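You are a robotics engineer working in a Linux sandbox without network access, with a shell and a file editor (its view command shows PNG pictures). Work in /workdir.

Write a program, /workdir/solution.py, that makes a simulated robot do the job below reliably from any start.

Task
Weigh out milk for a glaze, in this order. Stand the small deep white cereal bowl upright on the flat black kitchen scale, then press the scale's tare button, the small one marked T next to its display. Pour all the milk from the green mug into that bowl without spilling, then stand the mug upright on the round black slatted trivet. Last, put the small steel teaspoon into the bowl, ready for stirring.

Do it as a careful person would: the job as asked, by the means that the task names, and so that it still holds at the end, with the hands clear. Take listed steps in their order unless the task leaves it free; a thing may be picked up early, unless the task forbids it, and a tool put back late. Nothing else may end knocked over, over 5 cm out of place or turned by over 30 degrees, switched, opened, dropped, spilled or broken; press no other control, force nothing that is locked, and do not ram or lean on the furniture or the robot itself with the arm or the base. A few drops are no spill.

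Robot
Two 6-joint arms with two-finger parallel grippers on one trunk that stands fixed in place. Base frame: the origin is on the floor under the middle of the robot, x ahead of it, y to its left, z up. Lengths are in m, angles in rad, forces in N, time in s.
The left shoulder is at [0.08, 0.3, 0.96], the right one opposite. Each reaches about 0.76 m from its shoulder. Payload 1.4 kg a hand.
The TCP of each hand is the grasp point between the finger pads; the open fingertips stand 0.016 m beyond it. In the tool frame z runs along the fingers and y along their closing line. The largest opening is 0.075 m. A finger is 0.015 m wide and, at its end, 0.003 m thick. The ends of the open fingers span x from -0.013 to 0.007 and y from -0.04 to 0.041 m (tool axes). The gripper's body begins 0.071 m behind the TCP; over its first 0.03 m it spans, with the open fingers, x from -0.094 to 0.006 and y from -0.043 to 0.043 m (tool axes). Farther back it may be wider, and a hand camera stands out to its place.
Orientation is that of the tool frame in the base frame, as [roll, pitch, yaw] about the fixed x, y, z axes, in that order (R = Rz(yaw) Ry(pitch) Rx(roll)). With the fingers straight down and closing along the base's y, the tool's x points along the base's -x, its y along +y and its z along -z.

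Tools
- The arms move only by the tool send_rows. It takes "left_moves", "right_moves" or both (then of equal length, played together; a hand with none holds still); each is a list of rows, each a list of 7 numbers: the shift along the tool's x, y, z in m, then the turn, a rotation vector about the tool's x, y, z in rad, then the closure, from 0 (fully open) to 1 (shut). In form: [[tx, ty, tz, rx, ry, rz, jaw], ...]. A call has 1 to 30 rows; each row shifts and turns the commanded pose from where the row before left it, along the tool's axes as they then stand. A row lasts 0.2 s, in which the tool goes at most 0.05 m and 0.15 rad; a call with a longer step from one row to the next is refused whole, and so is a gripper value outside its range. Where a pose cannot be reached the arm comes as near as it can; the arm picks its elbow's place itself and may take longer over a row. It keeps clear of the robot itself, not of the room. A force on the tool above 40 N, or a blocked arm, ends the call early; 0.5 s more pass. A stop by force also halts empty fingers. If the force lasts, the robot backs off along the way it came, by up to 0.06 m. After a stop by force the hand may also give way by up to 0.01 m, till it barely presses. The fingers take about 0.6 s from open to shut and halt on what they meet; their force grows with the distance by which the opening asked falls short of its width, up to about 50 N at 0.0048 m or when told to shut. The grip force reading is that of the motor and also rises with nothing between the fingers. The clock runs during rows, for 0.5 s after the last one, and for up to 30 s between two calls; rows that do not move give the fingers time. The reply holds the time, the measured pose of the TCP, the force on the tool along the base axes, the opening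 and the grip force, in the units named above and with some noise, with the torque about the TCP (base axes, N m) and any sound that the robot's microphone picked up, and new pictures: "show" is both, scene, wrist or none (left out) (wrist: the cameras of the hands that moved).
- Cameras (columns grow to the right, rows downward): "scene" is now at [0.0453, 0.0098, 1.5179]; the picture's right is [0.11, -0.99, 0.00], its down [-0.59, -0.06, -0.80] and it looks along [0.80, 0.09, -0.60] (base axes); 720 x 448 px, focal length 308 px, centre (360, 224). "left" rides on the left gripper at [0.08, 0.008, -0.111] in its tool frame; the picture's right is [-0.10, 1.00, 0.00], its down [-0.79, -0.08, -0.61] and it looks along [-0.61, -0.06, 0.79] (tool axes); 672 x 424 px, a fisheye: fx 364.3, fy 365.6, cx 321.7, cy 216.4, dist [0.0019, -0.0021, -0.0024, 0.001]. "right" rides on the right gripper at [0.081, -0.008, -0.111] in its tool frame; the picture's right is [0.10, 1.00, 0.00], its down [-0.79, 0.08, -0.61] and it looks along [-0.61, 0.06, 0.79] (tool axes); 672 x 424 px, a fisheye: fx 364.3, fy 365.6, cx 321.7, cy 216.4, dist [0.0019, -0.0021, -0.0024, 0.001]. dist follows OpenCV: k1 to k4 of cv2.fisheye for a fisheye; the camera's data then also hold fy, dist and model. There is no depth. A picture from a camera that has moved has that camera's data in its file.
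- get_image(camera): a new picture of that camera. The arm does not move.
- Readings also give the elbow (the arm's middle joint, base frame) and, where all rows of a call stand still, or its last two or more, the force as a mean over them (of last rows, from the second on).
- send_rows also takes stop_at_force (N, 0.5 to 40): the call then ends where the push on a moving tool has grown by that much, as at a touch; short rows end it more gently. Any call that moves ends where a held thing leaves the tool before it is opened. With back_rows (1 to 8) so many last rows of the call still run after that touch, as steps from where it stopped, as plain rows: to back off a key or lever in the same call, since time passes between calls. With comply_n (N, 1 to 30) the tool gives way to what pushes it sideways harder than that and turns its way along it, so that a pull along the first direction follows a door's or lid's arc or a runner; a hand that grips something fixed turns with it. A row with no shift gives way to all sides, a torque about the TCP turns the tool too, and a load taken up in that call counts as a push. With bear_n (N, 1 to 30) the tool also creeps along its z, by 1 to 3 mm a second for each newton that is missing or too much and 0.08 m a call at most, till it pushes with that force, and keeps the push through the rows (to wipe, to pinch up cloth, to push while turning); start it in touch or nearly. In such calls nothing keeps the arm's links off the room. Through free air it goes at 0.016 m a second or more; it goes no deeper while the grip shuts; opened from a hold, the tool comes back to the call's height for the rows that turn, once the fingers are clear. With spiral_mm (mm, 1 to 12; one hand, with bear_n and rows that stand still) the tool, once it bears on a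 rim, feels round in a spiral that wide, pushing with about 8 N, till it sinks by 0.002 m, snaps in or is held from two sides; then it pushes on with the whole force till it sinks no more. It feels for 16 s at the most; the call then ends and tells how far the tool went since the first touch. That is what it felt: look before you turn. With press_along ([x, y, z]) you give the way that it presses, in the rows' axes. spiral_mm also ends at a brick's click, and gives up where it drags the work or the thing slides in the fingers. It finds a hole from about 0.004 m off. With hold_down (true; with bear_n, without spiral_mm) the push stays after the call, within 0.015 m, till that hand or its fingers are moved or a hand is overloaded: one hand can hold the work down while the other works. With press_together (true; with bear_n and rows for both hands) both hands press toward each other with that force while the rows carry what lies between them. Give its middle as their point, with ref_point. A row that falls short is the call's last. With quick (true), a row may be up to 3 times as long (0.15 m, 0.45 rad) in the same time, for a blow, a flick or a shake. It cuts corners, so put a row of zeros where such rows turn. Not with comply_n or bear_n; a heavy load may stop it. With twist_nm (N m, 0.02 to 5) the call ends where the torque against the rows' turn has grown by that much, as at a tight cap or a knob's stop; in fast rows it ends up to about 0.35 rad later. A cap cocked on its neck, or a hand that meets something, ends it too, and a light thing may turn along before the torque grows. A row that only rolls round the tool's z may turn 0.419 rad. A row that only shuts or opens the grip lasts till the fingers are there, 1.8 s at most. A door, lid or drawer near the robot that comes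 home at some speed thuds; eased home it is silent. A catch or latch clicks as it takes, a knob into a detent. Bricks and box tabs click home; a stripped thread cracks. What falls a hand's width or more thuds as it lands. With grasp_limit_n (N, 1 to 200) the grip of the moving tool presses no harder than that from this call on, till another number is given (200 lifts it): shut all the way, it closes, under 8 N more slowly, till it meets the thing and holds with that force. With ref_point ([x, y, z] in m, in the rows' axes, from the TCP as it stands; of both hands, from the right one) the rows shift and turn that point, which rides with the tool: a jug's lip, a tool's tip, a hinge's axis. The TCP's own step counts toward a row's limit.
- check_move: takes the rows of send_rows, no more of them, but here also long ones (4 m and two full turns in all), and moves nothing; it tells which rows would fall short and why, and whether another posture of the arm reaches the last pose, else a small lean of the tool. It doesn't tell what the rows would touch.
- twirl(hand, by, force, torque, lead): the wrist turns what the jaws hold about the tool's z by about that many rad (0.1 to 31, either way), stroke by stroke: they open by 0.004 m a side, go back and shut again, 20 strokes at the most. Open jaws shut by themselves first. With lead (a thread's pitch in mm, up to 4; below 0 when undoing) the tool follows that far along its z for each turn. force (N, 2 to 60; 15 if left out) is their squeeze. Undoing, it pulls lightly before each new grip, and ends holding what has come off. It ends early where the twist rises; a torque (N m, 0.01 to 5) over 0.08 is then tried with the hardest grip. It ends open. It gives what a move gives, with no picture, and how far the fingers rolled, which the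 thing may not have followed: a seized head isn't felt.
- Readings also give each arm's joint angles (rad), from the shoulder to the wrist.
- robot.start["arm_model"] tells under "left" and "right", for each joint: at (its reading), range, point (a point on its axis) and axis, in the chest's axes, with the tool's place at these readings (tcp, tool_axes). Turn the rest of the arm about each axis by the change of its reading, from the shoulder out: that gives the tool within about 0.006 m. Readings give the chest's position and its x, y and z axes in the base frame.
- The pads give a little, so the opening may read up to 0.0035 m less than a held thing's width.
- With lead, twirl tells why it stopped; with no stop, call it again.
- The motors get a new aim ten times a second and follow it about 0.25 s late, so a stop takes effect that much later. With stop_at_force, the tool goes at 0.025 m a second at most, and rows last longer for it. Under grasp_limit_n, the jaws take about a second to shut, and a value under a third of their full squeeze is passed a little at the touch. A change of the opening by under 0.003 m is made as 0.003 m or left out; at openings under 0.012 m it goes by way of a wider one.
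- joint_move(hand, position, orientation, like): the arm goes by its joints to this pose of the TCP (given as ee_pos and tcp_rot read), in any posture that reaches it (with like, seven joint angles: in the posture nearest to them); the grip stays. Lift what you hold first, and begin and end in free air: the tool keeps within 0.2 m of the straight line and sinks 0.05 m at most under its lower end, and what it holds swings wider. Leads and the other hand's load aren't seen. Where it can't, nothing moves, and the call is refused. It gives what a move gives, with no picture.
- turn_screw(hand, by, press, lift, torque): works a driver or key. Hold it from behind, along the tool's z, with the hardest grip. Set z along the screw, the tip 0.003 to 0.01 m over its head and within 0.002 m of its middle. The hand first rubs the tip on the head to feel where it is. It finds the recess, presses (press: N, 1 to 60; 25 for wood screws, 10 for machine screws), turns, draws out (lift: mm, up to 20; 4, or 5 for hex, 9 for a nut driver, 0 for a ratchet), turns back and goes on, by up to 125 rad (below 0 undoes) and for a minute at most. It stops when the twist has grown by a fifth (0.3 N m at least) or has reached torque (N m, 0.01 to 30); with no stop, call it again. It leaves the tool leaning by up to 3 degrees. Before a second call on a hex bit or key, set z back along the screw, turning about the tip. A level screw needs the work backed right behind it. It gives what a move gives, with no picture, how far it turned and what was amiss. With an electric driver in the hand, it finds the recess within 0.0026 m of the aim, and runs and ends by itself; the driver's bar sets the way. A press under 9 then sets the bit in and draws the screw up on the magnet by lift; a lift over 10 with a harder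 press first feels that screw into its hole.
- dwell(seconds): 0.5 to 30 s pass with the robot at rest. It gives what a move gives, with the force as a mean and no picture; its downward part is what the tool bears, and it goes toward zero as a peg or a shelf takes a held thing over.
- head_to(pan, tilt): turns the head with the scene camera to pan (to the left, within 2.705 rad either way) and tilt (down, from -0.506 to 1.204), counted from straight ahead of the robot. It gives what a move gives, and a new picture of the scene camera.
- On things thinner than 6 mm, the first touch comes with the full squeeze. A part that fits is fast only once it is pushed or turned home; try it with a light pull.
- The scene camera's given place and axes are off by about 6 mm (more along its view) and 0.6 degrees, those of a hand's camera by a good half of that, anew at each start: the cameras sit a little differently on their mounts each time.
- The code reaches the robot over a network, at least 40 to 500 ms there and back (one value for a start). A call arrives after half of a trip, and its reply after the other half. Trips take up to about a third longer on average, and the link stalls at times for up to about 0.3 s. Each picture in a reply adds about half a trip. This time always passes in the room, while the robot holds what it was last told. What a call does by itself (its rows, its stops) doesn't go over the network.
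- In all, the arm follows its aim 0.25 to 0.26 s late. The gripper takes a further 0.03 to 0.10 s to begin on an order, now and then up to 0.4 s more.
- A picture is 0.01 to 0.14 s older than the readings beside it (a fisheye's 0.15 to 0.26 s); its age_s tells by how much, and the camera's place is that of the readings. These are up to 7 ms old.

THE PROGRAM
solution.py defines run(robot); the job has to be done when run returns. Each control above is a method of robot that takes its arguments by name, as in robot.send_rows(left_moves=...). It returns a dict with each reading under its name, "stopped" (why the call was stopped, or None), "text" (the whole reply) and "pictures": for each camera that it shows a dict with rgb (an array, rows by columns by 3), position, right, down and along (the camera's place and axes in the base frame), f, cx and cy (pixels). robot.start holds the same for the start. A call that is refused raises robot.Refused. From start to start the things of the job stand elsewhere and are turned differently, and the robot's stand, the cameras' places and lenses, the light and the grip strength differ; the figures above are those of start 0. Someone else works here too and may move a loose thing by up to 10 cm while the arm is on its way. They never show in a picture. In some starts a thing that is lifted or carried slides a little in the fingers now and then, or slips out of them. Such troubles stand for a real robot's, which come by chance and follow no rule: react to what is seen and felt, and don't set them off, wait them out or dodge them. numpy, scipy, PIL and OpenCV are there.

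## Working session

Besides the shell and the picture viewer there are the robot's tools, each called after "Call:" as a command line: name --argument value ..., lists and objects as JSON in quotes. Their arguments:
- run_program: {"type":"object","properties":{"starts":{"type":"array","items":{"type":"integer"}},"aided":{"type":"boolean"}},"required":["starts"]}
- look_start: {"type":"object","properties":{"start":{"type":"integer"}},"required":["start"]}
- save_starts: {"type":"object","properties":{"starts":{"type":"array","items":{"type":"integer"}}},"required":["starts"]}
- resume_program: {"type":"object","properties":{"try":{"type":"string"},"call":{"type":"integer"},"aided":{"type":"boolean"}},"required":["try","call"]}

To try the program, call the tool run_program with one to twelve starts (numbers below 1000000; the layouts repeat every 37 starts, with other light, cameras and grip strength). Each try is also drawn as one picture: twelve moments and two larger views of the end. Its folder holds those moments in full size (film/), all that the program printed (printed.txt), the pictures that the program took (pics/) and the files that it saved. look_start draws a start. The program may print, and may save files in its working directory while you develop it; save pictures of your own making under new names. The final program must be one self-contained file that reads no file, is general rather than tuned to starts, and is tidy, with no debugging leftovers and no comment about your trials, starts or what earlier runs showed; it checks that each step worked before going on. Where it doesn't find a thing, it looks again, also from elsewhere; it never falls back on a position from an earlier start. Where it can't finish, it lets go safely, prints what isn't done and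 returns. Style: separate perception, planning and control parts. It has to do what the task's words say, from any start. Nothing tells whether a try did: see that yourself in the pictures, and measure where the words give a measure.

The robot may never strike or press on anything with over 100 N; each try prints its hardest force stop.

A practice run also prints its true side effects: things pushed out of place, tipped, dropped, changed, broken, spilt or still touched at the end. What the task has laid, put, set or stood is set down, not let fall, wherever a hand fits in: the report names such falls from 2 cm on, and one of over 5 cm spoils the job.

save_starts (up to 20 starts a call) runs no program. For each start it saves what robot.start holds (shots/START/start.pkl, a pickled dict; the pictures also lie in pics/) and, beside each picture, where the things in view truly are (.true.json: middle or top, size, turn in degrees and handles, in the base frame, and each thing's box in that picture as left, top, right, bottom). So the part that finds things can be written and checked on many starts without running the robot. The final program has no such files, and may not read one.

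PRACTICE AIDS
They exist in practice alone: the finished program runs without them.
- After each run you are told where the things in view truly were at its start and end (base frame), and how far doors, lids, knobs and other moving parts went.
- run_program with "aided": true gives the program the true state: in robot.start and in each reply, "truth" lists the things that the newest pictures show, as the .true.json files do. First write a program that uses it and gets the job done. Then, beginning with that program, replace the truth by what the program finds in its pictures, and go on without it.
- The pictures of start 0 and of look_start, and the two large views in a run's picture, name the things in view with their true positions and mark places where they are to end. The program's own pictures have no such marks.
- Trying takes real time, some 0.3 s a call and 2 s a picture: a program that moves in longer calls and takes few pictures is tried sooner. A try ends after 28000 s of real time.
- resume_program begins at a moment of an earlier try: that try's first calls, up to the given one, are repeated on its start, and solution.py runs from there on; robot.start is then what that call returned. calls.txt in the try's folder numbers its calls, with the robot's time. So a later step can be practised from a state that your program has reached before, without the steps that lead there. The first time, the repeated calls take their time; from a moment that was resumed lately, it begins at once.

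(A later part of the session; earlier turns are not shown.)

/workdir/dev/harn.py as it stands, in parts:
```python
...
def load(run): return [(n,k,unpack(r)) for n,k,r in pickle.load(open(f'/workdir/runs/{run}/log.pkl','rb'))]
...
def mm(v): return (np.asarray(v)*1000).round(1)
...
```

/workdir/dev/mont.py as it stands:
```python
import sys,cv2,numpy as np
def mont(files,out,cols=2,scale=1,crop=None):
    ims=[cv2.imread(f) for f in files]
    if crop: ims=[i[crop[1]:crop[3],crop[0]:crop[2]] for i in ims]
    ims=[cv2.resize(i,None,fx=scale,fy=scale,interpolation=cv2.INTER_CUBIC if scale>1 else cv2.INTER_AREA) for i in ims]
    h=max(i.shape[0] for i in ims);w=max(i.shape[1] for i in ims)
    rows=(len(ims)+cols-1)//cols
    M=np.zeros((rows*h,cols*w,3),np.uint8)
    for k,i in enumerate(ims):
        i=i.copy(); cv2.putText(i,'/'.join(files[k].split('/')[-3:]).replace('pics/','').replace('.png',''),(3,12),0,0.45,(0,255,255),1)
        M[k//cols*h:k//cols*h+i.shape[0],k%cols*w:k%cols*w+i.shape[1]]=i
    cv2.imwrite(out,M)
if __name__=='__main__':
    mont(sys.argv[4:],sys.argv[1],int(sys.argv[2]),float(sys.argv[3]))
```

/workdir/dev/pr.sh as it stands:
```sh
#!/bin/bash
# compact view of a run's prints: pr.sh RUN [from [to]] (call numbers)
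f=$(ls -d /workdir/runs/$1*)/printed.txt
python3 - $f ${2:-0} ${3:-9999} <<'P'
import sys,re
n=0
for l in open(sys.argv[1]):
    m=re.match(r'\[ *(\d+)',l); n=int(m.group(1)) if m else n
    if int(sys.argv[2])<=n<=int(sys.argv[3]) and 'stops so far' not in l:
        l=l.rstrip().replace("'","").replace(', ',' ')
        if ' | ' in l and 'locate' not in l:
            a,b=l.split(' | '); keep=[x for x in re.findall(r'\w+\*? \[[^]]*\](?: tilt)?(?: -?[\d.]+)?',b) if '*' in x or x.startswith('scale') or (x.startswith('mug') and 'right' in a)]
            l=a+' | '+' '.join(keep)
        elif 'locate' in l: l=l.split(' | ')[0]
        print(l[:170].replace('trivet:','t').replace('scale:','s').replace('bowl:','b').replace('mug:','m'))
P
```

Call:
resume_program --try "018_start14" --call 50 --aided true

```text
start 14: the program ran to its end; ended at 375 s after 185 calls; force stops 0; side effects: none; picture: runs/026_start14/film.png
truly, at the start (base frame, m): cereal bowl middle [0.627, 0.37, 0.914], turned -12.0 degrees; kitchen scale middle [0.674, 0.14, 0.889], turned -95.0 degrees; kitchen scale tare button middle [0.584, 0.092, 0.899], slid to -0.0 (shut 0.0, open 0.002); mug middle [0.732, -0.111, 0.927], turned 12.0 degrees; trivet middle [0.551, -0.23, 0.889], turned 0.0 degrees; teaspoon middle [0.491, 0.18, 0.887], turned 90.0 degrees
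truly, at the end (base frame, m): cereal bowl middle [0.663, 0.128, 0.932], turned -34.0 degrees; kitchen scale middle [0.674, 0.14, 0.889], turned -95.0 degrees; kitchen scale tare button middle [0.584, 0.092, 0.899], slid to -0.0 (shut 0.0, open 0.002); mug middle [0.728, -0.155, 0.927], turned -70.0 degrees; trivet middle [0.551, -0.23, 0.889], turned 0.0 degrees; teaspoon middle [0.491, 0.18, 0.887], turned 90.0 degrees; cutlery drawer middle [0.731, 0.099, 0.725], slid to 0.0 (shut 0.0, open 0.4); steel mixing bowl middle [1.1, -0.01, 0.93], turned -90.0 degrees; skimmer middle [1.05, 0.18, 0.889], turned 0.0 degrees
truly, parts that move: kitchen scale tare button slides from 0 (shut) to 2 (open) mm: -0 at the start, -0 to 1.2 on the way, -0 at the end; cutlery drawer slides from 0 (shut) to 400 (open) mm: 0 at the start, 0 to 0 on the way, 0 at the end
   305]     moved open 5.2 force 24.7 mug [0.753, -0.139, 0.928] -22.0 tilt 1 [0.879, 0.977] hand-aim [1.5, -2.0, 7.3]
[188   305]     wanted [730.7, -155.9, 880.0] -77.7
[191   310]     open open 36.2 force 0.1 mug [0.753, -0.138, 0.927] -21.0 tilt 0 [0.88, 0.975] hand-aim [1.2, 0.2, 5.1]
[192   312] CASE 22 9 25 -6
[195   316] locate mug True [737.2, -137.7, 880.0] -166.9 1.00 | scale [0.7, -4.7] -0.2 bowl [1.5, -5.0] mug [1.9, -6.5] -145.9 trivet [-2.2, -3.3] spoon [-15.2, 6.0] 1.0
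[197   319] right {'mug': 1.0} hand [-0.1, -0.0, 0.4] 0.0 | scale [0.7, -4.8] -0.2 bowl [1.5, -5.1] mug [1.5, -6.8] -56.7 trivet [-2.2, -3.4] spoon [-15.2, 6.0] 1.0
[200   324]     off [-1.0, -1.3, -2.6]
[201   324]     before open 36.2 force 0.0 mug [0.753, -0.138, 0.927] -21.0 tilt 0 [0.88, 0.975] hand-aim [-1.2, -1.3, -2.5]
[204   330] grip 0.0 -> 6.2
[205   330]     shut open 6.2 force 26.3 mug [0.75, -0.145, 0.928] -30.0 tilt 1 [0.88, 0.976] hand-aim [0.6, -1.5, 1.7]
[208   334]     borne open 6.1 force 25.1 mug [0.748, -0.144, 0.928] -29.0 tilt 2 [0.878, 0.978] hand-aim [-0.8, -2.1, 4.7]
[210   337]     moved open 6.0 force 25.3 mug [0.725, -0.153, 0.929] -48.0 tilt 2 [0.879, 0.978] hand-aim [2.1, -1.3, 4.8]
[210   337]     wanted [709.9, -162.7, 880.0] -97.7
[213   342]     open open 36.0 force 0.0 mug [0.723, -0.151, 0.927] -48.0 tilt 0 [0.88, 0.975] hand-aim [-0.1, -0.6, 2.7]
[214   345] CASE 16 7 25 -8
[217   348] locate mug True [712.2, -143.6, 880.0] -166.5 1.00 | scale [0.7, -4.6] -0.2 bowl [1.5, -5.0] mug [2.0, -6.7] -118.5 trivet [-2.2, -3.3] spoon [-15.2, 6.0] 1.0
[219   351] right {'mug': 1.0} hand [0.2, -0.4, 0.5] 0.1 | scale [0.7, -4.7] -0.2 bowl [1.5, -5.0] mug [1.9, -6.4] -49.7 trivet [-2.0, -3.4] spoon [-15.2, 6.0] 1.0
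[221   355]     off [0.3, -0.0, -0.9]
[222   355]     before open 36.0 force 0.1 mug [0.723, -0.151, 0.927] -48.0 tilt 0 [0.88, 0.975] hand-aim [0.1, -0.0, -0.9]
[225   361] grip 0.0 -> 6.1
[226   361]     shut open 6.1 force 29.8 mug [0.718, -0.159, 0.928] -61.0 tilt 0 [0.88, 0.975] hand-aim [1.3, -0.2, 1.1]
[229   364]     borne open 6.1 force 29.4 mug [0.718, -0.159, 0.928] -61.0 tilt 0 [0.88, 0.975] hand-aim [2.0, -1.1, 2.8]
[231   367]     moved open 5.9 force 29.0 mug [0.728, -0.156, 0.928] -70.0 tilt 1 [0.879, 0.977] hand-aim [-0.1, -2.9, 4.1]
[231   367]     wanted [721.0, -157.9, 880.0] -107.7
[234   372]     open open 35.9 force 0.1 mug [0.728, -0.155, 0.927] -70.0 tilt 0 [0.88, 0.975] hand-aim [0.2, -1.9, 2.1]
[235   375] cpu 4
```

```bash
cd /workdir; grep -E "CASE|off|before|shut|borne|moved|wanted|open open|SETBACK|#" runs/026_start14/printed.txt | cut -c1-150; ls runs/026_start14/pics | grep right.png | tr '\n' ' '
```

```text
[ 56   116] CASE 28 12 200 0
[ 66   135]     off [4.2, 1.6, 12.4]
[ 67   135]     before open 36.0 force 0.0 mug [0.732, -0.111, 0.927] 12.0 tilt 0 [0.88, 0.975] hand-aim [4.1, 1.6, 12.5]
[ 71   140]     shut open 3.3 force 51.8 mug [0.74, -0.107, 0.928] 26.0 tilt 1 [0.879, 0.977] hand-aim [3.7, 1.5, 12.9]
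[ 74   143]     borne open 3.3 force 51.6 mug [0.739, -0.107, 0.928] 26.0 tilt 0 [0.88, 0.976] hand-aim [2.8, 1.2, 14.6]
[ 76   146]     moved open 3.3 force 52.4 mug [0.721, -0.122, 0.928] 7.0 tilt 1 [0.88, 0.977] hand-aim [5.2, -0.2, 14.7]
[ 76   146]     wanted [707.9, -130.6, 880.0] -7.7
[ 79   151]     open open 36.3 force 0.1 mug [0.72, -0.121, 0.927] 8.0 tilt 0 [0.88, 0.975] hand-aim [0.9, -0.6, 10.1]
[ 80   154] CASE 28 12 25 0
[ 89   167]     off [-0.6, -1.0, -0.7]
[ 90   167]     before open 36.3 force 0.1 mug [0.72, -0.121, 0.927] 8.0 tilt 0 [0.88, 0.975] hand-aim [-0.7, -1.0, -0.7]
[ 94   173]     shut open 6.1 force 25.1 mug [0.727, -0.119, 0.929] 16.0 tilt 2 [0.88, 0.978] hand-aim [0.7, -1.0, 3.0]
[ 97   176]     borne open 6.1 force 25.3 mug [0.727, -0.119, 0.929] 16.0 tilt 1 [0.88, 0.977] hand-aim [0.8, -1.1, 4.1]
[ 99   179]     moved open 6.1 force 25.6 mug [0.739, -0.123, 0.928] 5.0 tilt 0 [0.88, 0.976] hand-aim [-1.8, -2.5, 4.3]
[ 99   179]     wanted [734.2, -131.7, 880.0] -17.7
[102   183]     open open 36.1 force 0.1 mug [0.739, -0.123, 0.927] 5.0 tilt 0 [0.88, 0.975] hand-aim [-1.1, -2.8, 3.7]
[103   186] CASE 22 11 200 0
[112   198]     off [0.3, 0.5, -0.4]
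[113   198]     before open 36.1 force 0.1 mug [0.739, -0.123, 0.927] 5.0 tilt 0 [0.88, 0.975] hand-aim [0.1, 0.5, -0.3]
[117   204]     shut open 7.4 force 52.2 mug [0.742, -0.122, 0.928] 8.0 tilt 0 [0.88, 0.976] hand-aim [-0.0, 1.8, 0.4]
[120   207]     borne open 7.2 force 52.2 mug [0.741, -0.122, 0.928] 9.0 tilt 1 [0.879, 0.976] hand-aim [-0.4, 0.8, 2.5]
[122   210]     moved open 7.0 force 52.2 mug [0.723, -0.136, 0.929] -10.0 tilt 1 [0.879, 0.978] hand-aim [3.0, -0.5, 3.8]
[122   210]     wanted [711.5, -148.6, 880.0] -37.7
[125   215]     open open 36.0 force 0.0 mug [0.724, -0.136, 0.927] -10.0 tilt 0 [0.88, 0.975] hand-aim [2.8, -0.4, 1.9]
[126   218] CASE 22 8 25 0
[134   230]     off [1.7, 0.5, 0.9]
[135   230]     before open 36.0 force 0.1 mug [0.724, -0.136, 0.927] -10.0 tilt 0 [0.88, 0.975] hand-aim [1.6, 0.5, 0.9]
[139   236]     shut open 5.9 force 25.6 mug [0.727, -0.134, 0.928] -5.0 tilt 0 [0.88, 0.976] hand-aim [1.0, 0.8, 1.1]
[142   240]     borne open 5.9 force 26.0 mug [0.726, -0.134, 0.928] -6.0 tilt 0 [0.88, 0.975] hand-aim [0.5, 0.5, 2.2]
[144   243]     moved open 5.8 force 25.9 mug [0.741, -0.135, 0.928] -15.0 tilt 2 [0.879, 0.978] hand-aim [-0.2, -1.1, 3.6]
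[144   243]     wanted [733.5, -149.2, 880.0] -47.7
[147   247]     open open 35.7 force 0.0 mug [0.74, -0.134, 0.927] -15.0 tilt 0 [0.88, 0.975] hand-aim [-0.3, 0.9, 1.0]
[148   250] CASE 16 9 200 0
[155   260]     off [1.0, -0.6, -0.3]
[156   260]     before open 35.7 force 0.0 mug [0.74, -0.134, 0.927] -15.0 tilt 0 [0.88, 0.975] hand-aim [0.8, -0.6, -0.3]
[160   265]     shut open 6.0 force 52.3 mug [0.748, -0.131, 0.928] -6.0 tilt 0 [0.88, 0.975] hand-aim [2.2, -0.4, 2.9]
[163   268]     borne open 5.9 force 52.9 mug [0.749, -0.131, 0.928] -6.0 tilt 0 [0.88, 0.976] hand-aim [2.6, -0.6, 5.0]
[165   271]     moved open 5.6 force 52.0 mug [0.728, -0.144, 0.929] -24.0 tilt 3 [0.879, 0.979] hand-aim [3.6, -0.6, 7.8]
[165   271]     wanted [705.9, -159.1, 880.0] -67.7
[168   276]     open open 35.5 force 0.1 mug [0.728, -0.142, 0.927] -24.0 tilt 0 [0.88, 0.975] hand-aim [3.3, -1.5, 5.7]
[169   280] CASE 16 7 25 0
[178   293]     off [0.8, -1.3, 1.0]
[179   293]     before open 35.5 force 0.0 mug [0.728, -0.142, 0.927] -24.0 tilt 0 [0.88, 0.975] hand-aim [0.6, -1.4, 1.0]
[183   299]     shut open 5.3 force 26.1 mug [0.739, -0.14, 0.928] -12.0 tilt 1 [0.88, 0.976] hand-aim [2.3, -1.0, 4.1]
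[186   302]     borne open 5.3 force 26.0 mug [0.74, -0.139, 0.928] -12.0 tilt 1 [0.88, 0.976] hand-aim [2.9, -1.7, 6.3]
[188   305]     moved open 5.2 force 24.7 mug [0.753, -0.139, 0.928] -22.0 tilt 1 [0.879, 0.977] hand-aim [1.5, -2.0, 7.3]
[188   305]     wanted [730.7, -155.9, 880.0] -77.7
[191   310]     open open 36.2 force 0.1 mug [0.753, -0.138, 0.927] -21.0 tilt 0 [0.88, 0.975] hand-aim [1.2, 0.2, 5.1]
[192   312] CASE 22 9 25 -6
[200   324]     off [-1.0, -1.3, -2.6]
[201   324]     before open 36.2 force 0.0 mug [0.753, -0.138, 0.927] -21.0 tilt 0 [0.88, 0.975] hand-aim [-1.2, -1.3, -2.5]
[205   330]     shut open 6.2 force 26.3 mug [0.75, -0.145, 0.928] -30.0 tilt 1 [0.88, 0.976] hand-aim [0.6, -1.5, 1.7]
[208   334]     borne open 6.1 force 25.1 mug [0.748, -0.144, 0.928] -29.0 tilt 2 [0.878, 0.978] hand-aim [-0.8, -2.1, 4.7]
[210   337]     moved open 6.0 force 25.3 mug [0.725, -0.153, 0.929] -48.0 tilt 2 [0.879, 0.978] hand-aim [2.1, -1.3, 4.8]
[210   337]     wanted [709.9, -162.7, 880.0] -97.7
[213   342]     open open 36.0 force 0.0 mug [0.723, -0.151, 0.927] -48.0 tilt 0 [0.88, 0.975] hand-aim [-0.1, -0.6, 2.7]
[214   345] CASE 16 7 25 -8
[221   355]     off [0.3, -0.0, -0.9]
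[222   355]     before open 36.0 force 0.1 mug [0.723, -0.151, 0.927] -48.0 tilt 0 [0.88, 0.975] hand-aim [0.1, -0.0, -0.9]
[226   361]     shut open 6.1 force 29.8 mug [0.718, -0.159, 0.928] -61.0 tilt 0 [0.88, 0.975] hand-aim [1.3, -0.2, 1.1]
[229   364]     borne open 6.1 force 29.4 mug [0.718, -0.159, 0.928] -61.0 tilt 0 [0.88, 0.975] hand-aim [2.0, -1.1, 2.8]
[231   367]     moved open 5.9 force 29.0 mug [0.728, -0.156, 0.928] -70.0 tilt 1 [0.879, 0.977] hand-aim [-0.1, -2.9, 4.1]
[231   367]     wanted [721.0, -157.9, 880.0] -107.7
[234   372]     open open 35.9 force 0.1 mug [0.728, -0.155, 0.927] -70.0 tilt 0 [0.88, 0.975] hand-aim [0.2, -1.9, 2.1]
069_right.png 073_right.png 078_right.png 081_right.png 091_right.png 102_right.png 107_right.png 115_right.png 126_right.png 131_right.png 139_right.png 150_right.png 152_right.png 162_right.png 173_right.png 175_right.png 183_right.png 194_right.png 197_right.png 207_right.png 218_right.png 220_right.png 229_right.png 240_right.png 242_right.png 250_right.png 
```

```bash
cd /workdir; dev/pr.sh 026_start14 56 72; python dev/mont.py /tmp/m.jpg 2 1 runs/026_start14/ov_060.jpg runs/026_start14/ov_063.jpg runs/026_start14/pics/091_right.png runs/026_start14/pics/115_right.png; ls runs/026_start14 | head -30 | tr '\n' ' '; sed -n 56,80p runs/026_start14/calls.txt | cut -c1-160
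```

```text
[ 56   116]   right {t 0.87 m 0.75} hand [-2.1 4.5 -0.6] 0.8 | scale [0.7 -4.8] -0.2 mug [-0.2 -5.0] 158.3
[ 56   116]  handle_yaw 12.3 max 12.0 at 12.0 (0.0s)
[ 56   116]  handle_yaw 12.3 max 12.0 at 12.0 (0.0s)
[ 56   116] CASE 28 12 200 0
[ 60   125] locate mug True [716.8 -121.5 880.0] -166.6 1.00
[ 63   128] right {s 0.97 m 1.0} hand [-2.3 0.2 1.2] 0.5 | scale [0.5 -5.5] -0.3 mug [-0.2 -6.5] 0.3
[ 66   135]     off [4.2 1.6 12.4]
[ 67   135]     before open 36.0 force 0.0 mug [0.732 -0.111 0.927] 12.0 tilt 0 [0.88 0.975] hand-aim [4.1 1.6 12.5]
[ 70   140] grip 0.0 -> 3.3
[ 71   140]     shut open 3.3 force 51.8 mug [0.74 -0.107 0.928] 26.0 tilt 1 [0.879 0.977] hand-aim [3.7 1.5 12.9]
calls.txt film film.png log.pkl ov_051.jpg ov_053.jpg ov_056.jpg ov_060.jpg ov_063.jpg ov_083.jpg ov_087.jpg ov_106.jpg ov_110.jpg ov_129.jpg ov_131.jpg ov_151.jpg ov_153.jpg ov_172.jpg ov_175.jpg ov_195.jpg ov_197.jpg ov_217.jpg ov_219.jpg pics printed.txt solution.py 56 116.6 s get_image
57 118.5 s send_rows
58 123.1 s send_rows
59 124.6 s send_rows
60 125.0 s get_image
61 127.3 s send_rows
62 128.5 s send_rows
63 128.9 s get_image
64 131.9 s send_rows
65 133.3 s send_rows
66 134.6 s send_rows
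67 135.0 s get_image
68 136.7 s send_rows
69 138.2 s send_rows
70 139.8 s send_rows
71 140.2 s get_image
72 140.9 s get_image
73 143.3 s send_rows
74 143.7 s get_image
75 146.4 s send_rows
76 146.8 s get_image
77 149.2 s send_rows
78 150.9 s send_rows
79 151.2 s get_image
80 154.0 s send_rows
```

```bash
cd /workdir; cat dev/calls.py dev/t_j.py; cd dev; python calls.py 026_start14 right mug 57 72; python t_j.py 026_start14 right 57 72
```

```text
from harn import *
import sys,glob
L=pickle.load(open(glob.glob(f'/workdir/runs/{sys.argv[1]}*')[0]+'/log.pkl','rb')); side=sys.argv[2]; name=NM[sys.argv[3]]; off=int(sys.argv[6]) if len(sys.argv)>6 else 0
for i in range(int(sys.argv[4]),int(sys.argv[5])+1):
    n,k,r=L[i-off]
    s={t['name']:t for t in r.get('truth') or []}.get(name); s=s and (s['centre'],s['yaw'],s['foot_top_z'])
    if 't' in r: print(i,n,len(k.get(side+'_moves',[])),r['t'],mm(r[side+'_ee_pos']),dg(r[side+'_tcp_rot']),r[side+'_wrist_force'],mm(r[side+'_opening']),r[side+'_finger_force'],r.get('heard') or '',s)
    else: print(i,n,s)
from harn import *
import sys,glob
L=pickle.load(open(glob.glob(f'/workdir/runs/{sys.argv[1]}*')[0]+'/log.pkl','rb')); side=sys.argv[2]
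K=Kinematics(L[0][2],side); print('straight',dg(K.straight),dg(K.limits).tolist(),K.upper,K.fore,K.link,K.wrist,K.base,K.offset)
cmd=read_pose(L[0][2],side)
for i,(n,k,r) in enumerate(L):
    if n=='joint_move' and k['hand']==side: cmd=Pose(k['position'],Rotation.from_euler('xyz',k['orientation']).as_matrix())
    for row in k.get(side+'_moves',[]): cmd=cmd@Pose(row[:3],turn(row[3:6]))
    if int(sys.argv[3])<=i<=int(sys.argv[4]) and n=='send_rows' and side+'_moves' in k:
        q,s=K.solve(cmd); print(i,len(k[side+'_moves']),r['t'],'cmd',dg(q),'slack',mm(s),'read-cmd',dg(read_joints(r,side)-q),mm(read_pose(r,side).p-cmd.p),r[side+'_wrist_force'],r['stopped'] and 'STOP')
    if r.get('stopped'): cmd=read_pose(r,side)
57 send_rows 6 191.8 [ 706.2  -91.3 1008. ] [-177.6   70.  -152.1] [-7.8, -1.0, -1.8] 36.1 0.1  ([0.739, -0.123, 0.927], 5.0, [0.88, 0.975])
58 send_rows 1 192.9 [ 704.9  -91.7 1000.4] [-178.3   68.9 -152.8] [-9.6, -2.8, -1.6] 36.1 0.0  ([0.739, -0.123, 0.927], 5.0, [0.88, 0.975])
59 send_rows 1 194.1 [ 707.6  -91.2 1006. ] [-176.9   70.1 -151.3] [7.4, 0.9, -0.6] 36.1 0.0  ([0.739, -0.123, 0.927], 5.0, [0.88, 0.975])
60 get_image ([0.739, -0.123, 0.927], 5.0, [0.88, 0.975])
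61 send_rows 8 197.3 [707.6 -94.3 983.9] [-177.    69.9 -151.7] [6.0, 2.2, 1.2] 36.1 0.0  ([0.739, -0.123, 0.927], 5.0, [0.88, 0.975])
62 send_rows 1 198.4 [706.7 -91.7 985.5] [-178.4   69.8 -153. ] [-9.6, -2.8, -2.3] 36.1 0.1  ([0.739, -0.123, 0.927], 5.0, [0.88, 0.975])
63 get_image ([0.739, -0.123, 0.927], 5.0, [0.88, 0.975])
64 send_rows 2 200.6 [706.5 -91.1 985.9] [-178.3   69.8 -152.9] [-3.1, -1.2, 0.3] 26.1 0.1  ([0.739, -0.123, 0.927], 5.0, [0.88, 0.975])
65 send_rows 2 202.1 [706.6 -91.2 985.9] [-178.3   69.8 -152.9] [-2.9, -0.7, -0.6] 18.1 0.1  ([0.739, -0.123, 0.927], 5.0, [0.88, 0.975])
66 send_rows 2 203.6 [706.5 -90.4 986.3] [-178.5   70.  -153. ] [-3.9, -2.1, 0.0] 7.4 52.2  ([0.742, -0.122, 0.928], 8.0, [0.88, 0.976])
67 get_image ([0.742, -0.122, 0.928], 8.0, [0.88, 0.976])
68 get_image ([0.742, -0.122, 0.928], 8.0, [0.88, 0.976])
69 send_rows 6 207.1 [706.3 -91.4 988.3] [-178.4   69.7 -153. ] [-7.0, -2.3, -2.0] 7.2 52.2  ([0.741, -0.122, 0.928], 9.0, [0.879, 0.976])
70 get_image ([0.741, -0.122, 0.928], 9.0, [0.879, 0.976])
71 send_rows 8 210.4 [696.9 -95.  989.5] [ 179.8   70.8 -174.5] [4.4, 1.0, -3.9] 7.0 52.2  ([0.723, -0.136, 0.929], -10.0, [0.879, 0.978])
72 get_image ([0.723, -0.136, 0.929], -10.0, [0.879, 0.978])
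straight 13.8 [[-148.0, 173.0], [-88.0, 118.0], [2.0, 175.0], [-88.0, 88.0], [2.0, 178.0], [-118.0, 118.0]] 0.26394832827657766 0.2522828571266783 0.07400994999999999 [-0.04399586  0.         -0.16627362] [ 0.0598 -0.3     0.9601] 0.020000249998437525
57 6 191.8 cmd [15.8 49.4 55.4  6.3 81.  -4.2] slack 33.7 read-cmd [ 0.1 -1.   0.7 -0.7  0.2  0. ] [-1.   1.3  7.5] [-7.8, -1.0, -1.8] None
58 1 192.9 cmd [15.8 49.5 56.5  6.3 81.2 -4.1] slack 35.5 read-cmd [ 0.2 -0.6 -0.4  0.2  0.   0. ] [-0.3  2.2  9.3] [-9.6, -2.8, -1.6] None
59 1 194.1 cmd [15.8 48.2 56.4  5.  81.3 -4.1] slack 35.2 read-cmd [ 0.2  0.7 -0.4  0.4  0.  -0.1] [-0.   2.8 -5.8] [7.4, 0.9, -0.6] None
61 8 197.3 cmd [15.8 49.5 60.7  0.5 81.2 -4.2] slack 42.7 read-cmd [ 0.  -0.6 -0.2  0.3  0.  -0.1] [ 0.2 -0.4  6.8] [6.0, 2.2, 1.2] None
62 1 198.4 cmd [16.2 49.4 59.5  1.7 81.2 -3.4] slack 40.6 read-cmd [-0.2 -0.4  0.4 -0.3  0.1 -0.3] [ 0.5 -2.9  1.7] [-9.6, -2.8, -2.3] None
64 2 200.6 cmd [16.2 49.4 59.5  1.7 81.2 -3.4] slack 40.6 read-cmd [-0.2 -0.4  0.4 -0.3  0.1 -0.3] [ 0.3 -2.3  2.1] [-3.1, -1.2, 0.3] None
65 2 202.1 cmd [16.2 49.4 59.5  1.7 81.2 -3.4] slack 40.6 read-cmd [-0.2 -0.4  0.4 -0.3  0.1 -0.3] [ 0.4 -2.4  2.1] [-2.9, -0.7, -0.6] None
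66 2 203.6 cmd [16.2 49.4 59.5  1.7 81.2 -3.4] slack 40.6 read-cmd [-0.2 -0.4  0.3 -0.4 -0.2 -0.3] [ 0.3 -1.6  2.5] [-3.9, -2.1, 0.0] None
69 6 207.1 cmd [16.1 48.3 58.4 -1.3 81.3 -4. ] slack 38.7 read-cmd [-0.2  0.5  1.   3.5 -0.1  0.2] [ -7.9  -3.9 -28.6] [-7.0, -2.3, -2.0] None
71 8 210.4 cmd [ 21.4  44.2  64.1  -2.  105.5   5.8] slack 49.0 read-cmd [-0.4  2.   0.6  0.9 -1.  -0.6] [ -0.5  -2.4 -31.8] [4.4, 1.0, -3.9] None
```

View /tmp/m.jpg

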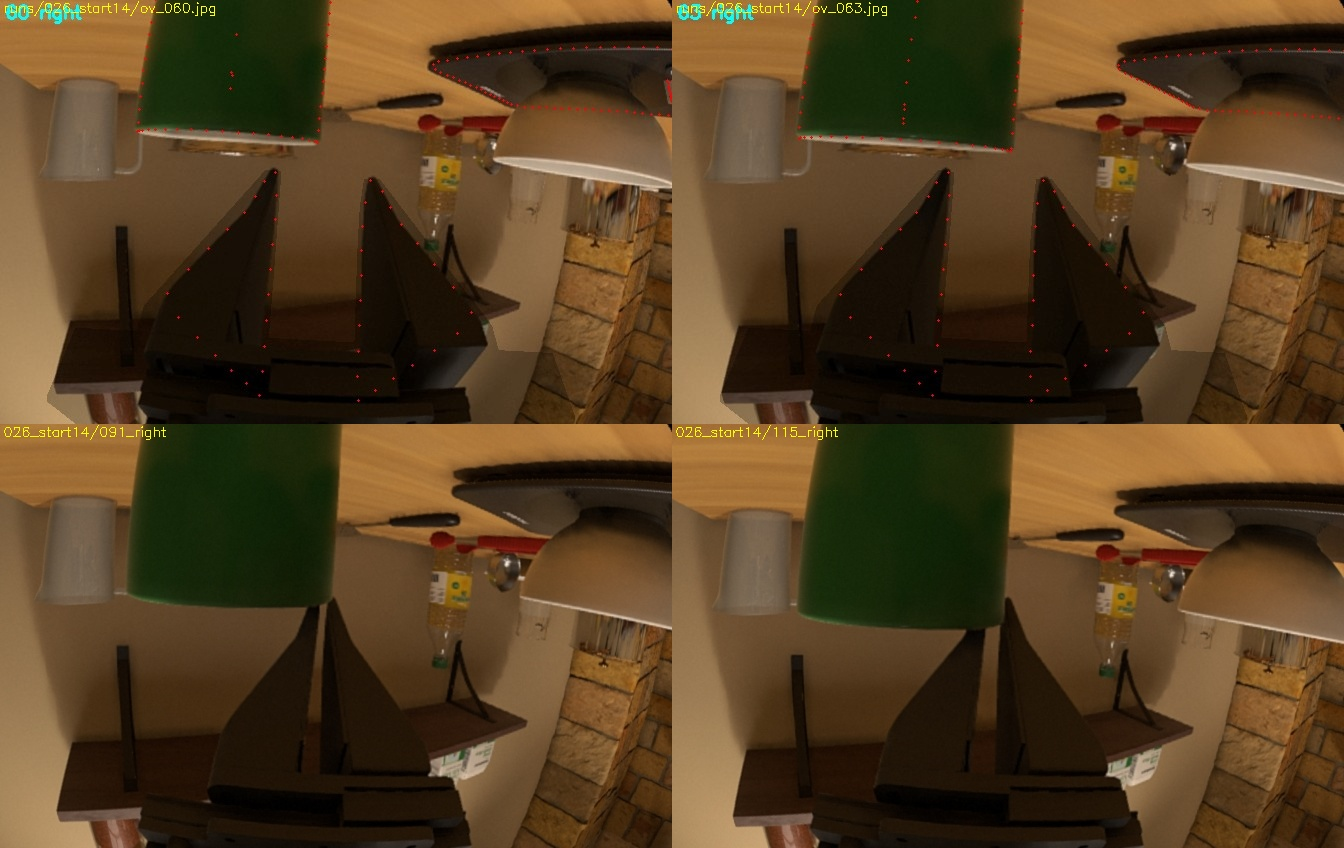

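```bash
cd /workdir/dev; python calls.py 026_start14 right mug 57 72 50; python t_j.py 026_start14 right 7 22
```

```text
57 send_rows 2 118.5 [ 619.6  -85.5 1018.1] [136.2  10.4  87.6] [1.1, -0.2, 0.2] 36.0 0.0  ([0.732, -0.111, 0.927], 12.0, [0.88, 0.975])
58 send_rows 18 123.1 [ 677.5  -86.1 1058.7] [-178.   64. -152.] [-13.2, -4.2, -5.3] 36.0 0.1  ([0.732, -0.111, 0.927], 12.0, [0.88, 0.975])
59 send_rows 3 124.6 [ 676.6  -86.1 1011.3] [-178.5   62.8 -152.5] [10.5, 4.2, 1.5] 36.0 0.1  ([0.732, -0.111, 0.927], 12.0, [0.88, 0.975])
60 get_image ([0.732, -0.111, 0.927], 12.0, [0.88, 0.975])
61 send_rows 6 127.3 [ 699.4  -82.3 1008.4] [-178.1   63.7 -152.1] [-9.3, -3.5, -1.7] 36.0 0.1  ([0.732, -0.111, 0.927], 12.0, [0.88, 0.975])
62 send_rows 1 128.5 [ 698.8  -82.6 1007. ] [-178.3   63.  -152. ] [1.6, 0.1, 0.2] 36.0 0.2  ([0.732, -0.111, 0.927], 12.0, [0.88, 0.975])
63 get_image ([0.732, -0.111, 0.927], 12.0, [0.88, 0.975])
64 send_rows 9 131.9 [697.  -83.3 979.2] [-178.3   63.1 -152.3] [8.3, 3.2, 1.0] 36.0 0.0  ([0.732, -0.111, 0.927], 12.0, [0.88, 0.975])
65 send_rows 1 133.3 [697.8 -84.4 982.2] [-178.    63.6 -152.3] [-8.6, -2.1, -3.7] 36.0 0.0  ([0.732, -0.111, 0.927], 12.0, [0.88, 0.975])
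66 send_rows 1 134.6 [701.8 -81.4 997.9] [-177.4   65.7 -151.7] [14.2, 4.6, 1.5] 36.0 0.0  ([0.732, -0.111, 0.927], 12.0, [0.88, 0.975])
67 get_image ([0.732, -0.111, 0.927], 12.0, [0.88, 0.975])
68 send_rows 2 136.7 [701.6 -81.2 997.2] [-177.8   65.6 -152.1] [1.3, 0.3, -1.8] 26.0 0.0  ([0.732, -0.111, 0.927], 12.0, [0.88, 0.975])
69 send_rows 2 138.2 [700.8 -81.3 996.4] [-177.7   65.4 -152. ] [-0.3, 0.5, -1.6] 18.0 0.1  ([0.732, -0.111, 0.927], 12.0, [0.88, 0.975])
70 send_rows 2 139.8 [701.4 -81.5 998.3] [-178.1   65.8 -152.4] [5.6, 2.3, 0.5] 3.3 51.8  ([0.74, -0.107, 0.928], 26.0, [0.879, 0.977])
71 get_image ([0.74, -0.107, 0.928], 26.0, [0.879, 0.977])
72 get_image ([0.74, -0.107, 0.928], 26.0, [0.879, 0.977])
straight 13.8 [[-148.0, 173.0], [-88.0, 118.0], [2.0, 175.0], [-88.0, 88.0], [2.0, 178.0], [-118.0, 118.0]] 0.26394832827657766 0.2522828571266783 0.07400994999999999 [-0.04399586  0.         -0.16627362] [ 0.0598 -0.3     0.9601] 0.020000249998437525
7 2 118.5 cmd [ 24.3  40.3  53.3  47.8 115.6 103.9] slack 30.4 read-cmd [-0.3 -0.   0.8 -0.7 -0.4 -0.5] [ 0.7 -1.6 -4.7] [1.1, -0.2, 0.2] None
8 18 123.1 cmd [17.3 48.3 40.7 27.6 82.1 -4.8] slack 14.2 read-cmd [ 0.2 -1.   0.7 -0.2  0.5  0.2] [-2.1  0.2  5.4] [-13.2, -4.2, -5.3] None
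9 3 124.6 cmd [17.4 44.3 55.4 16.6 82.1 -4.8] slack 33.8 read-cmd [ 0.2  1.3 -0.8  0.7  0.6  0.2] [ 1.1  1.4 -9.7] [10.5, 4.2, 1.5] None
11 6 127.3 cmd [17.  54.1 41.6 21.9 81.8 -4.9] slack 15.2 read-cmd [ 0.2 -0.9  0.6 -0.8  0.6  0.2] [-0.1  1.2  7.6] [-9.3, -3.5, -1.7] None
12 1 128.5 cmd [16.9 54.1 41.8 22.  81.7 -4.9] slack 15.3 read-cmd [ 0.3 -0.3 -0.8  0.5  0.4 -0.1] [-0.3  1.5  8.3] [1.6, 0.1, 0.2] None
14 9 131.9 cmd [17.2 50.7 51.4 13.8 82.5 -4.5] slack 27.6 read-cmd [-0.   1.  -0.4  0.5 -0.2 -0.4] [  0.4  -0.1 -10.6] [8.3, 3.2, 1.0] None
15 1 133.3 cmd [17.2 50.4 51.3 13.4 82.5 -4.3] slack 27.4 read-cmd [-0.2  0.9  0.1  0.4 -0.  -0.4] [  0.1  -1.6 -13.5] [-8.6, -2.1, -3.7] None
16 1 134.6 cmd [17.3 50.4 50.  13.5 82.4 -4.2] slack 25.5 read-cmd [-0.   0.8 -0.2 -0.1  0.2 -0.3] [ 2.  -0.7 -7.9] [14.2, 4.6, 1.5] None
18 2 136.7 cmd [17.3 50.4 50.  13.5 82.4 -4.2] slack 25.5 read-cmd [-0.   0.8 -0.2 -0.1  0.2 -0.2] [ 1.8 -0.5 -8.6] [1.3, 0.3, -1.8] None
19 2 138.2 cmd [17.3 50.4 50.  13.5 82.4 -4.2] slack 25.5 read-cmd [-0.   0.8 -0.2  0.2  0.2 -0.2] [ 1.  -0.6 -9.4] [-0.3, 0.5, -1.6] None
20 2 139.8 cmd [17.3 50.4 50.  13.5 82.4 -4.2] slack 25.5 read-cmd [-0.   0.8 -0.2 -0.1  0.1 -0.1] [ 1.6 -0.8 -7.5] [5.6, 2.3, 0.5] None
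```

```bash
cd /workdir; dev/pr.sh 018_start19 140 200 | head -90; ls runs/018_start19 | grep ov_1 | tr '\n' ' '; cat dev/harn.py
```

```text
[143   247]   -> opening 13.7 weight 3.0
[144   247] right {m 1.0} hand [-0.0 0.0 -0.0] 0.0 | scale [-0.5 -9.0] -0.8 mug* [-3.7 -8.2 0.9] tilt 10.3
[145   247] scene {s 0.9 t 0.88 b 0.88} | scale [-0.5 -9.0] -0.8 mug* [-3.7 -8.2 0.9] tilt 10.3
[146   251] lag right [2.0 3.6 14.8] [0.2 -0.9 0.4 -2.0 0.2 -0.1] lead [-0.2 0.8 -0.7 0.5 -0.4 -0.3]
[147   252] lag right [2.9 3.9 14.1] [0.2 -0.8 0.5 -2.4 0.1 -0.3] lead [-0.2 0.8 -0.7 0.5 -0.4 -0.3]
[148   252] right {m 0.36} hand [0.0 0.0 0.0] 0.0 | scale [-0.5 -9.0] -0.8 mug* [6.0 -4.5 31.1] tilt 2.7
[149   252] scene {s 0.9 t 1.0 b 0.96} | scale [-0.5 -9.0] -0.8 mug* [6.0 -4.4 31.1] tilt 2.7
[150   256] lag right [-3.3 3.8 -20.0] [0.1 0.7 0.6 2.0 -1.1 0.9] lead [0.1 -0.8 0.6 -0.5 0.3 -0.3]
[151   258] lag right [-1.2 -0.3 -24.1] [0.0 0.9 1.0 2.1 -0.1 0.9] lead [0.1 0.8 0.6 -0.5 0.3 -0.3]
[152   258] right {m 0.36} hand [0.0 0.0 0.0] 0.0 | scale [-0.5 -9.0] -0.8 mug* [-6.6 14.4 26.4] tilt 39.7
[153   258] scene {m 0.74 s 0.95 t 0.92 b 0.97} | scale [-0.4 -8.9] -0.7 mug* [-15.0 -4.7 11.3] tilt 35.9
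[154   264] lag right [-0.2 0.5 -9.4] [0.1 0.1 0.7 0.7 0.4 0.7] lead [-0.2 0.8 0.6 -0.5 -0.3 -0.3]
[158   273] lag right [-3.3 2.8 8.3] [0.5 -0.4 -0.3 -0.9 0.8 1.0] lead [-0.2 0.7 -0.4 -0.4 -0.3 -0.3]
[159   275] lag right [-3.5 4.0 7.8] [0.6 -0.2 -0.5 -0.8 0.5 1.1] lead [-0.2 -0.2 0.2 0.5 -0.3 -0.3]
[172   296] right {m 0.58 s 0.74 b 0.87} hand [2.2 0.1 0.0] 0.2 | scale [-0.6 -9.5] -0.8 mug* [-7.6 6.1 -3.9] tilt 118.7
[173   296] scene {m 0.11 s 0.78 t 0.91 b 0.94} | scale [-0.6 -9.5] -0.8 mug* [-7.6 6.1 -3.9] tilt 118.7
      #174> the right forearm leant on something up to 7 N
[174   299] lag right [-0.3 -1.4 15.3] [-0.0 -0.9 -0.8 -0.0 0.4 0.9] lead [0.1 0.8 -0.7 -0.5 0.3 0.3]
      #175> the right forearm leant on something up to 6 N
[179   310] lag right [13.2 2.2 27.0] [-0.2 -1.2 -0.9 -4.1 1.9 0.0] lead [0.1 -0.7 -0.7 0.5 0.3 0.3]
[179   310] view left scale 68 0 0 [0.0 -0.086 0.018]
[181   313]  left {m 0.4 s 0.99 t 0.61 b 1.0} hand [0.0 -0.0 -0.4] 0.3 | scale [-0.5 -9.6] -0.8 mug* [8.5 -13.2 13.8] tilt 27.3
[181   313] display_width 0.78 (0.0s)
[183   317] ===== stand_mug
[183   317] set_down right mug f trivet
[184   317]  right {m 0.74 s 0.84} hand [0.1 -2.1 -1.4] 0.3 | scale [-0.5 -9.5] -0.8 mug* [-3.2 -9.8 2.4] tilt 44.2
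[185   317]  scene {s 0.88 t 0.9 b 0.81} | scale [-0.5 -9.5] -0.8 mug* [-3.2 -9.8 2.4] tilt 44.2
Setback: there is no way to set the mug down.
[185   317] recover
[186   319]  lag right [6.6 -0.5 17.7] [-0.0 -1.2 0.1 -2.7 1.9 0.2] lead [0.1 -0.8 -0.7 0.5 0.3 0.2]
[186   319]  survey
[187   320]   scene {s 0.9 t 0.87 b 0.81} | scale [-0.5 -9.5] -0.8 mug* [-2.9 -10.0 3.0] tilt 45.3
[187   320] ===== stand_mug
[187   320] set_down right mug f trivet
[188   320]  right {m 0.95 s 0.9} hand [0.4 -0.1 -0.4] 0.1 | scale [-0.5 -9.5] -0.8 mug* [-5.6 -9.6 -0.3] tilt 46.0
[189   320]  scene {s 0.89 t 0.87 b 0.81} | scale [-0.5 -9.5] -0.8 mug* [-4.6 -8.6 -0.3] tilt 46.0
Setback: there is no way to set the mug down.
[189   320] recover
[190   322]  lag right [2.4 -2.9 13.9] [-0.0 -1.1 -0.0 -0.8 1.6 0.2] lead [0.1 -0.8 -0.7 0.5 0.3 0.0]
[190   322]  survey
[191   324]   scene {s 0.85 t 0.89 b 0.84} | scale [-0.5 -9.5] -0.8 mug* [-5.8 -9.5 -0.5] tilt 46.9
[191   324] ===== stand_mug
[191   324] set_down right mug f trivet
[192   324]  right {m 0.95 s 0.9 t 0.88} hand [1.2 0.3 -0.6] 0.2 | scale [-0.6 -9.7] -0.8 mug* [-4.9 -9.1 -1.4] tilt 46.3
[193   324]  scene {s 0.89 t 0.89 b 0.81} | scale [-0.6 -9.7] -0.8 mug* [-4.9 -9.1 -1.4] tilt 46.3
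Setback: there is no way to set the mug down.
[193   324] recover
[194   326]  lag right [1.4 -2.8 10.7] [0.1 -1.2 0.8 -1.3 1.6 -0.1] lead [0.1 -0.6 -0.7 0.5 0.3 -0.2]
[194   326]  survey
[195   327]   scene {s 0.87 t 0.85 b 0.86} | scale [-0.6 -9.7] -0.8 mug* [-4.0 -9.3 -0.5] tilt 46.4
[195   327] ===== stand_mug
[195   327] set_down right mug f trivet
[196   327]  right {m 0.95 s 0.89 t 0.91} hand [0.2 0.2 -0.3] 0.0 | scale [-0.6 -9.7] -0.8 mug* [-3.6 -9.0 -0.7] tilt 46.3
[197   327]  scene {s 0.87 t 0.86 b 0.84} | scale [-0.6 -9.7] -0.8 mug* [-3.6 -9.0 -0.7] tilt 46.3
Setback: there is no way to set the mug down.
[197   327] give_up
[197   327]  set_down right mug f
[198   327]   right {m 0.95 s 0.89 t 0.88} hand [0.1 0.1 -0.1] 0.0 | scale [-0.6 -9.7] -0.8 mug* [-3.6 -8.9 -0.8] tilt 46.3
[199   327]   scene {s 0.93 t 0.86 b 0.86} | scale [-0.6 -9.7] -0.8 mug* [-3.6 -8.8 -0.8] tilt 46.3
Setback: there is no way to set the mug down.
[199   327] recover
[200   330]  lag right [1.6 -2.3 14.9] [0.1 -1.0 -0.7 -0.1 1.3 -0.0] lead [0.1 -0.2 -0.7 0.5 0.3 -0.3]
[200   330]  survey
ov_101.jpg ov_104.jpg ov_107.jpg ov_109.jpg ov_120.jpg ov_123.jpg ov_126.jpg ov_130.jpg ov_138.jpg ov_144.jpg ov_145.jpg ov_148.jpg ov_149.jpg ov_152.jpg ov_153.jpg ov_172.jpg ov_173.jpg ov_181.jpg ov_184.jpg ov_185.jpg ov_187.jpg ov_188.jpg ov_189.jpg ov_191.jpg ov_192.jpg ov_193.jpg ov_195.jpg ov_196.jpg ov_197.jpg ov_198.jpg ov_199.jpg import pickle,cv2,numpy as np,inspect
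from sol import *
NM={'scale':'kitchen scale','bowl':'cereal bowl','mug':'mug','trivet':'trivet','spoon':'teaspoon'}
def tpose(t):
    a=rad(t['yaw']); c=np.array([*t['centre'][:2],t['foot_top_z'][0]])
    return upright(c-(0.019*heading(a) if t['name']=='mug' else 0),a)
def pack(r):
    r=dict(r); r['pictures']={c:{**p,'rgb':cv2.imencode('.png',p['rgb'])[1]} for c,p in r.get('pictures',{}).items()}; return r
def unpack(r):
    r=dict(r); r['pictures']={c:{**p,'rgb':cv2.imdecode(p['rgb'],1)} for c,p in r.get('pictures',{}).items()}; return r
class Rec:
    def __init__(s,robot): s._r=robot; s.start=robot.start; s.Refused=robot.Refused; s.log=[('start',{},pack(robot.start))]; s.truth={t['name']:t for t in robot.start.get('truth',[])}
    def __getattr__(s,n):
        def f(**k):
            r=getattr(s._r,n)(**k); s.log.append((n,k,pack(r))); s.truth.update({t['name']:t for t in r.get('truth') or []})
            for l in r['text'].split('\n'):
                if not l.startswith(('t:','left_','right_','chest','head','left joints','right joints')) and n!='get_image': print(f'    #{len(s.log)-1}>',l[:200])
            return r
        return f
    def save(s): pickle.dump(s.log,open('log.pkl','wb'))
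def load(run): return [(n,k,unpack(r)) for n,k,r in pickle.load(open(f'/workdir/runs/{run}/log.pkl','rb'))]
def overlay(B,pic,names):
    im=cv2.resize(pic.reply['pictures'][pic.source]['rgb'][...,::-1],None,fx=1,fy=1).copy(); im[pic.free<.5]//=2
    for n in names:
        if n=='fingers' or B.knows(n):
            for o,P in B.curves(pic,n):
                for u in o.seen(pic.camera,P)[0]: cv2.circle(im,tuple(np.round(np.clip(u,-1e4,1e4)).astype(int).tolist()),1,(0,0,255),-1)
    return im
def mm(v): return (np.asarray(v)*1000).round(1)
def dg(v): return np.degrees(v).round(1)
```

```bash
cd /workdir; python dev/mont.py /tmp/m.jpg 3 0.75 runs/018_start19/ov_{138,144,148,152,172,188}.jpg; cd dev; python - <<'P'
from harn import *
L=pickle.load(open('/workdir/runs/018_start19/log.pkl','rb'))
for i in range(137,190):
    n,k,r=L[i]; s={t['name']:t for t in r.get('truth') or []}.get('mug')
    if 't' in r: print(i,n,len(k.get('right_moves',[])),r['t'],mm(r['right_ee_pos']),mm(r['right_opening']),r['right_finger_force'],r.get('heard') or '',s and (s['centre'],s['tilt'],s['foot_top_z']))
    else: print(i,n,s and (s['centre'],s['tilt'],s['foot_top_z']))
P
```

```text
137 send_rows 2 238.9 [551.1 -29.6 948.2] 15.0 0.3  ([0.589, -0.043, 0.927], 0, [0.88, 0.975])
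138 get_image ([0.589, -0.043, 0.927], 0, [0.88, 0.975])
139 send_rows 2 240.2 [551.1 -29.5 948.2] 13.7 58.7  ([0.589, -0.043, 0.928], 0, [0.88, 0.975])
140 send_rows 8 242.5 [551.6 -29.4 951. ] 13.7 59.1  ([0.589, -0.043, 0.928], 1, [0.88, 0.977])
141 send_rows 7 244.5 [552.7 -28.7 979.8] 13.7 58.7  ([0.582, -0.04, 0.95], 14, [0.89, 1.01])
142 send_rows 2 245.6 [552.2 -28.9 979.9] 13.7 58.8  ([0.582, -0.04, 0.951], 14, [0.89, 1.011])
143 send_rows 2 246.7 [552.  -28.7 980. ] 13.7 58.8  ([0.582, -0.04, 0.951], 14, [0.89, 1.011])
144 get_image ([0.582, -0.04, 0.951], 14, [0.89, 1.011])
145 get_image ([0.582, -0.04, 0.951], 14, [0.89, 1.011])
146 send_rows 13 250.7 [ 710.9   -4.8 1006.7] 14.0 58.4  ([0.738, -0.005, 0.947], 33, [0.873, 1.021])
147 send_rows 4 252.3 [ 711.8   -4.5 1006.1] 14.0 59.0  ([0.739, -0.005, 0.947], 32, [0.873, 1.02])
148 get_image ([0.739, -0.005, 0.947], 32, [0.873, 1.02])
149 get_image ([0.739, -0.005, 0.947], 32, [0.873, 1.02])
150 send_rows 9 255.5 [692.3  18.  997.2] 13.9 58.5  ([0.727, 0.002, 0.944], 34, [0.867, 1.022])
151 send_rows 8 257.8 [686.   26.3 998.8] 13.8 59.3  ([0.727, 0.002, 0.958], 41, [0.885, 1.03])
152 get_image ([0.727, 0.002, 0.958], 41, [0.885, 1.03])
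153 get_image ([0.727, 0.002, 0.957], 41, [0.885, 1.03])
154 send_rows 24 263.8 [ 678.4   33.7 1026.3] 13.8 59.3  ([0.736, 0.026, 1.001], 44, [0.933, 1.069])
155 send_rows 8 266.0 [ 677.1   33.6 1032.7] 13.8 58.9  ([0.736, 0.025, 1.014], 51, [0.943, 1.085])
156 send_rows 8 268.3 [ 675.2   34.4 1036.1] 13.8 58.9  ([0.735, 0.027, 1.024], 59, [0.952, 1.097])
157 send_rows 8 270.6 [ 673.    37.1 1037.1] 13.8 59.1  ([0.733, 0.031, 1.032], 67, [0.96, 1.104])
158 send_rows 8 272.8 [ 666.7   43.6 1044.9] 13.8 59.3  ([0.726, 0.04, 1.047], 75, [0.977, 1.117])
159 send_rows 8 275.1 [ 663.4   48.2 1049.5] 13.8 58.7  ([0.721, 0.047, 1.058], 84, [0.992, 1.124])
160 send_rows 8 277.4 [ 661.8   48.4 1048.8] 13.8 58.8  ([0.718, 0.05, 1.062], 92, [0.998, 1.125])
161 send_rows 8 279.6 [ 661.5   51.4 1045. ] 13.8 59.0  ([0.716, 0.057, 1.062], 101, [0.992, 1.133])
162 send_rows 8 281.9 [ 657.4   56.9 1046.1] 13.8 59.3  ([0.709, 0.067, 1.067], 109, [0.992, 1.143])
163 dwell 0 283.5 [ 657.4   56.8 1046.1] 13.8 59.0  ([0.709, 0.067, 1.067], 109, [0.992, 1.143])
164 send_rows 2 284.7 [ 662.1   48.9 1052.6] 13.8 58.9  ([0.718, 0.05, 1.072], 101, [1.001, 1.143])
165 dwell 0 286.3 [ 661.5   50.3 1051.7] 13.8 59.2  ([0.718, 0.052, 1.071], 101, [1.0, 1.142])
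166 send_rows 3 287.6 [ 656.6   57.  1043.5] 13.8 58.9  ([0.708, 0.067, 1.065], 109, [0.989, 1.14])
167 dwell 0 289.2 [ 656.7   56.7 1043.5] 13.8 59.5  ([0.709, 0.067, 1.065], 109, [0.989, 1.14])
168 send_rows 2 290.3 [ 661.9   49.7 1051.8] 13.8 59.1  ([0.718, 0.051, 1.071], 101, [1.0, 1.142])
169 dwell 0 291.9 [ 661.8   49.8 1051.9] 13.8 58.9  ([0.718, 0.051, 1.071], 101, [1.0, 1.142])
170 send_rows 3 293.2 [ 657.1   57.  1045.7] 13.8 59.1  ([0.71, 0.066, 1.068], 109, [0.992, 1.143])
171 dwell 0 295.9 [ 657.7   56.  1046.1] 13.8 59.0  ([0.71, 0.065, 1.068], 109, [0.992, 1.143])
172 get_image ([0.71, 0.065, 1.068], 109, [0.992, 1.143])
173 get_image ([0.71, 0.065, 1.068], 109, [0.992, 1.143])
174 send_rows 8 299.0 [ 658.9   35.3 1062.7] 13.8 59.1  ([0.717, 0.026, 1.073], 78, [1.001, 1.144])
175 send_rows 7 301.1 [ 667.5   28.4 1032.2] 13.8 58.4  ([0.727, 0.013, 1.02], 55, [0.946, 1.094])
176 send_rows 7 303.1 [ 671.7   27.4 1035.4] 13.8 58.6  ([0.727, 0.014, 1.002], 33, [0.938, 1.066])
177 send_rows 6 305.0 [ 682.2   14.4 1030.6] 13.8 59.9  ([0.729, 0.011, 0.984], 19, [0.919, 1.049])
178 send_rows 6 306.9 [ 698.1   -5.6 1013.9] 13.8 59.1  ([0.737, 0.001, 0.958], 20, [0.893, 1.022])
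179 send_rows 12 310.1 [ 565.1  -25.3 1008.1] 13.8 58.9  ([0.58, -0.03, 0.949], 47, [0.871, 1.026])
180 send_rows 0 313.1 [ 564.7  -25.2 1007.8] 13.8 58.8  ([0.579, -0.03, 0.949], 47, [0.871, 1.026])
181 get_image ([0.579, -0.03, 0.949], 47, [0.871, 1.026])
182 send_rows 0 316.5 [ 564.4  -25.  1007.6] 13.8 59.4  ([0.579, -0.03, 0.949], 47, [0.871, 1.026])
183 joint_move 0 317.4 [ 564.4  -25.  1007.6] 13.8 58.9  ([0.579, -0.03, 0.949], 47, [0.871, 1.026])
184 get_image ([0.579, -0.03, 0.949], 47, [0.871, 1.026])
185 get_image ([0.579, -0.03, 0.949], 47, [0.871, 1.026])
186 send_rows 3 319.2 [ 558.5  -27.9 1008.1] 13.8 59.0  ([0.571, -0.034, 0.949], 48, [0.873, 1.025])
187 head_to 0 320.4 [ 558.2  -28.  1008.1] 13.8 58.8  ([0.571, -0.034, 0.949], 48, [0.873, 1.025])
188 get_image ([0.571, -0.034, 0.949], 48, [0.873, 1.025])
189 get_image ([0.57, -0.035, 0.949], 49, [0.873, 1.025])
```

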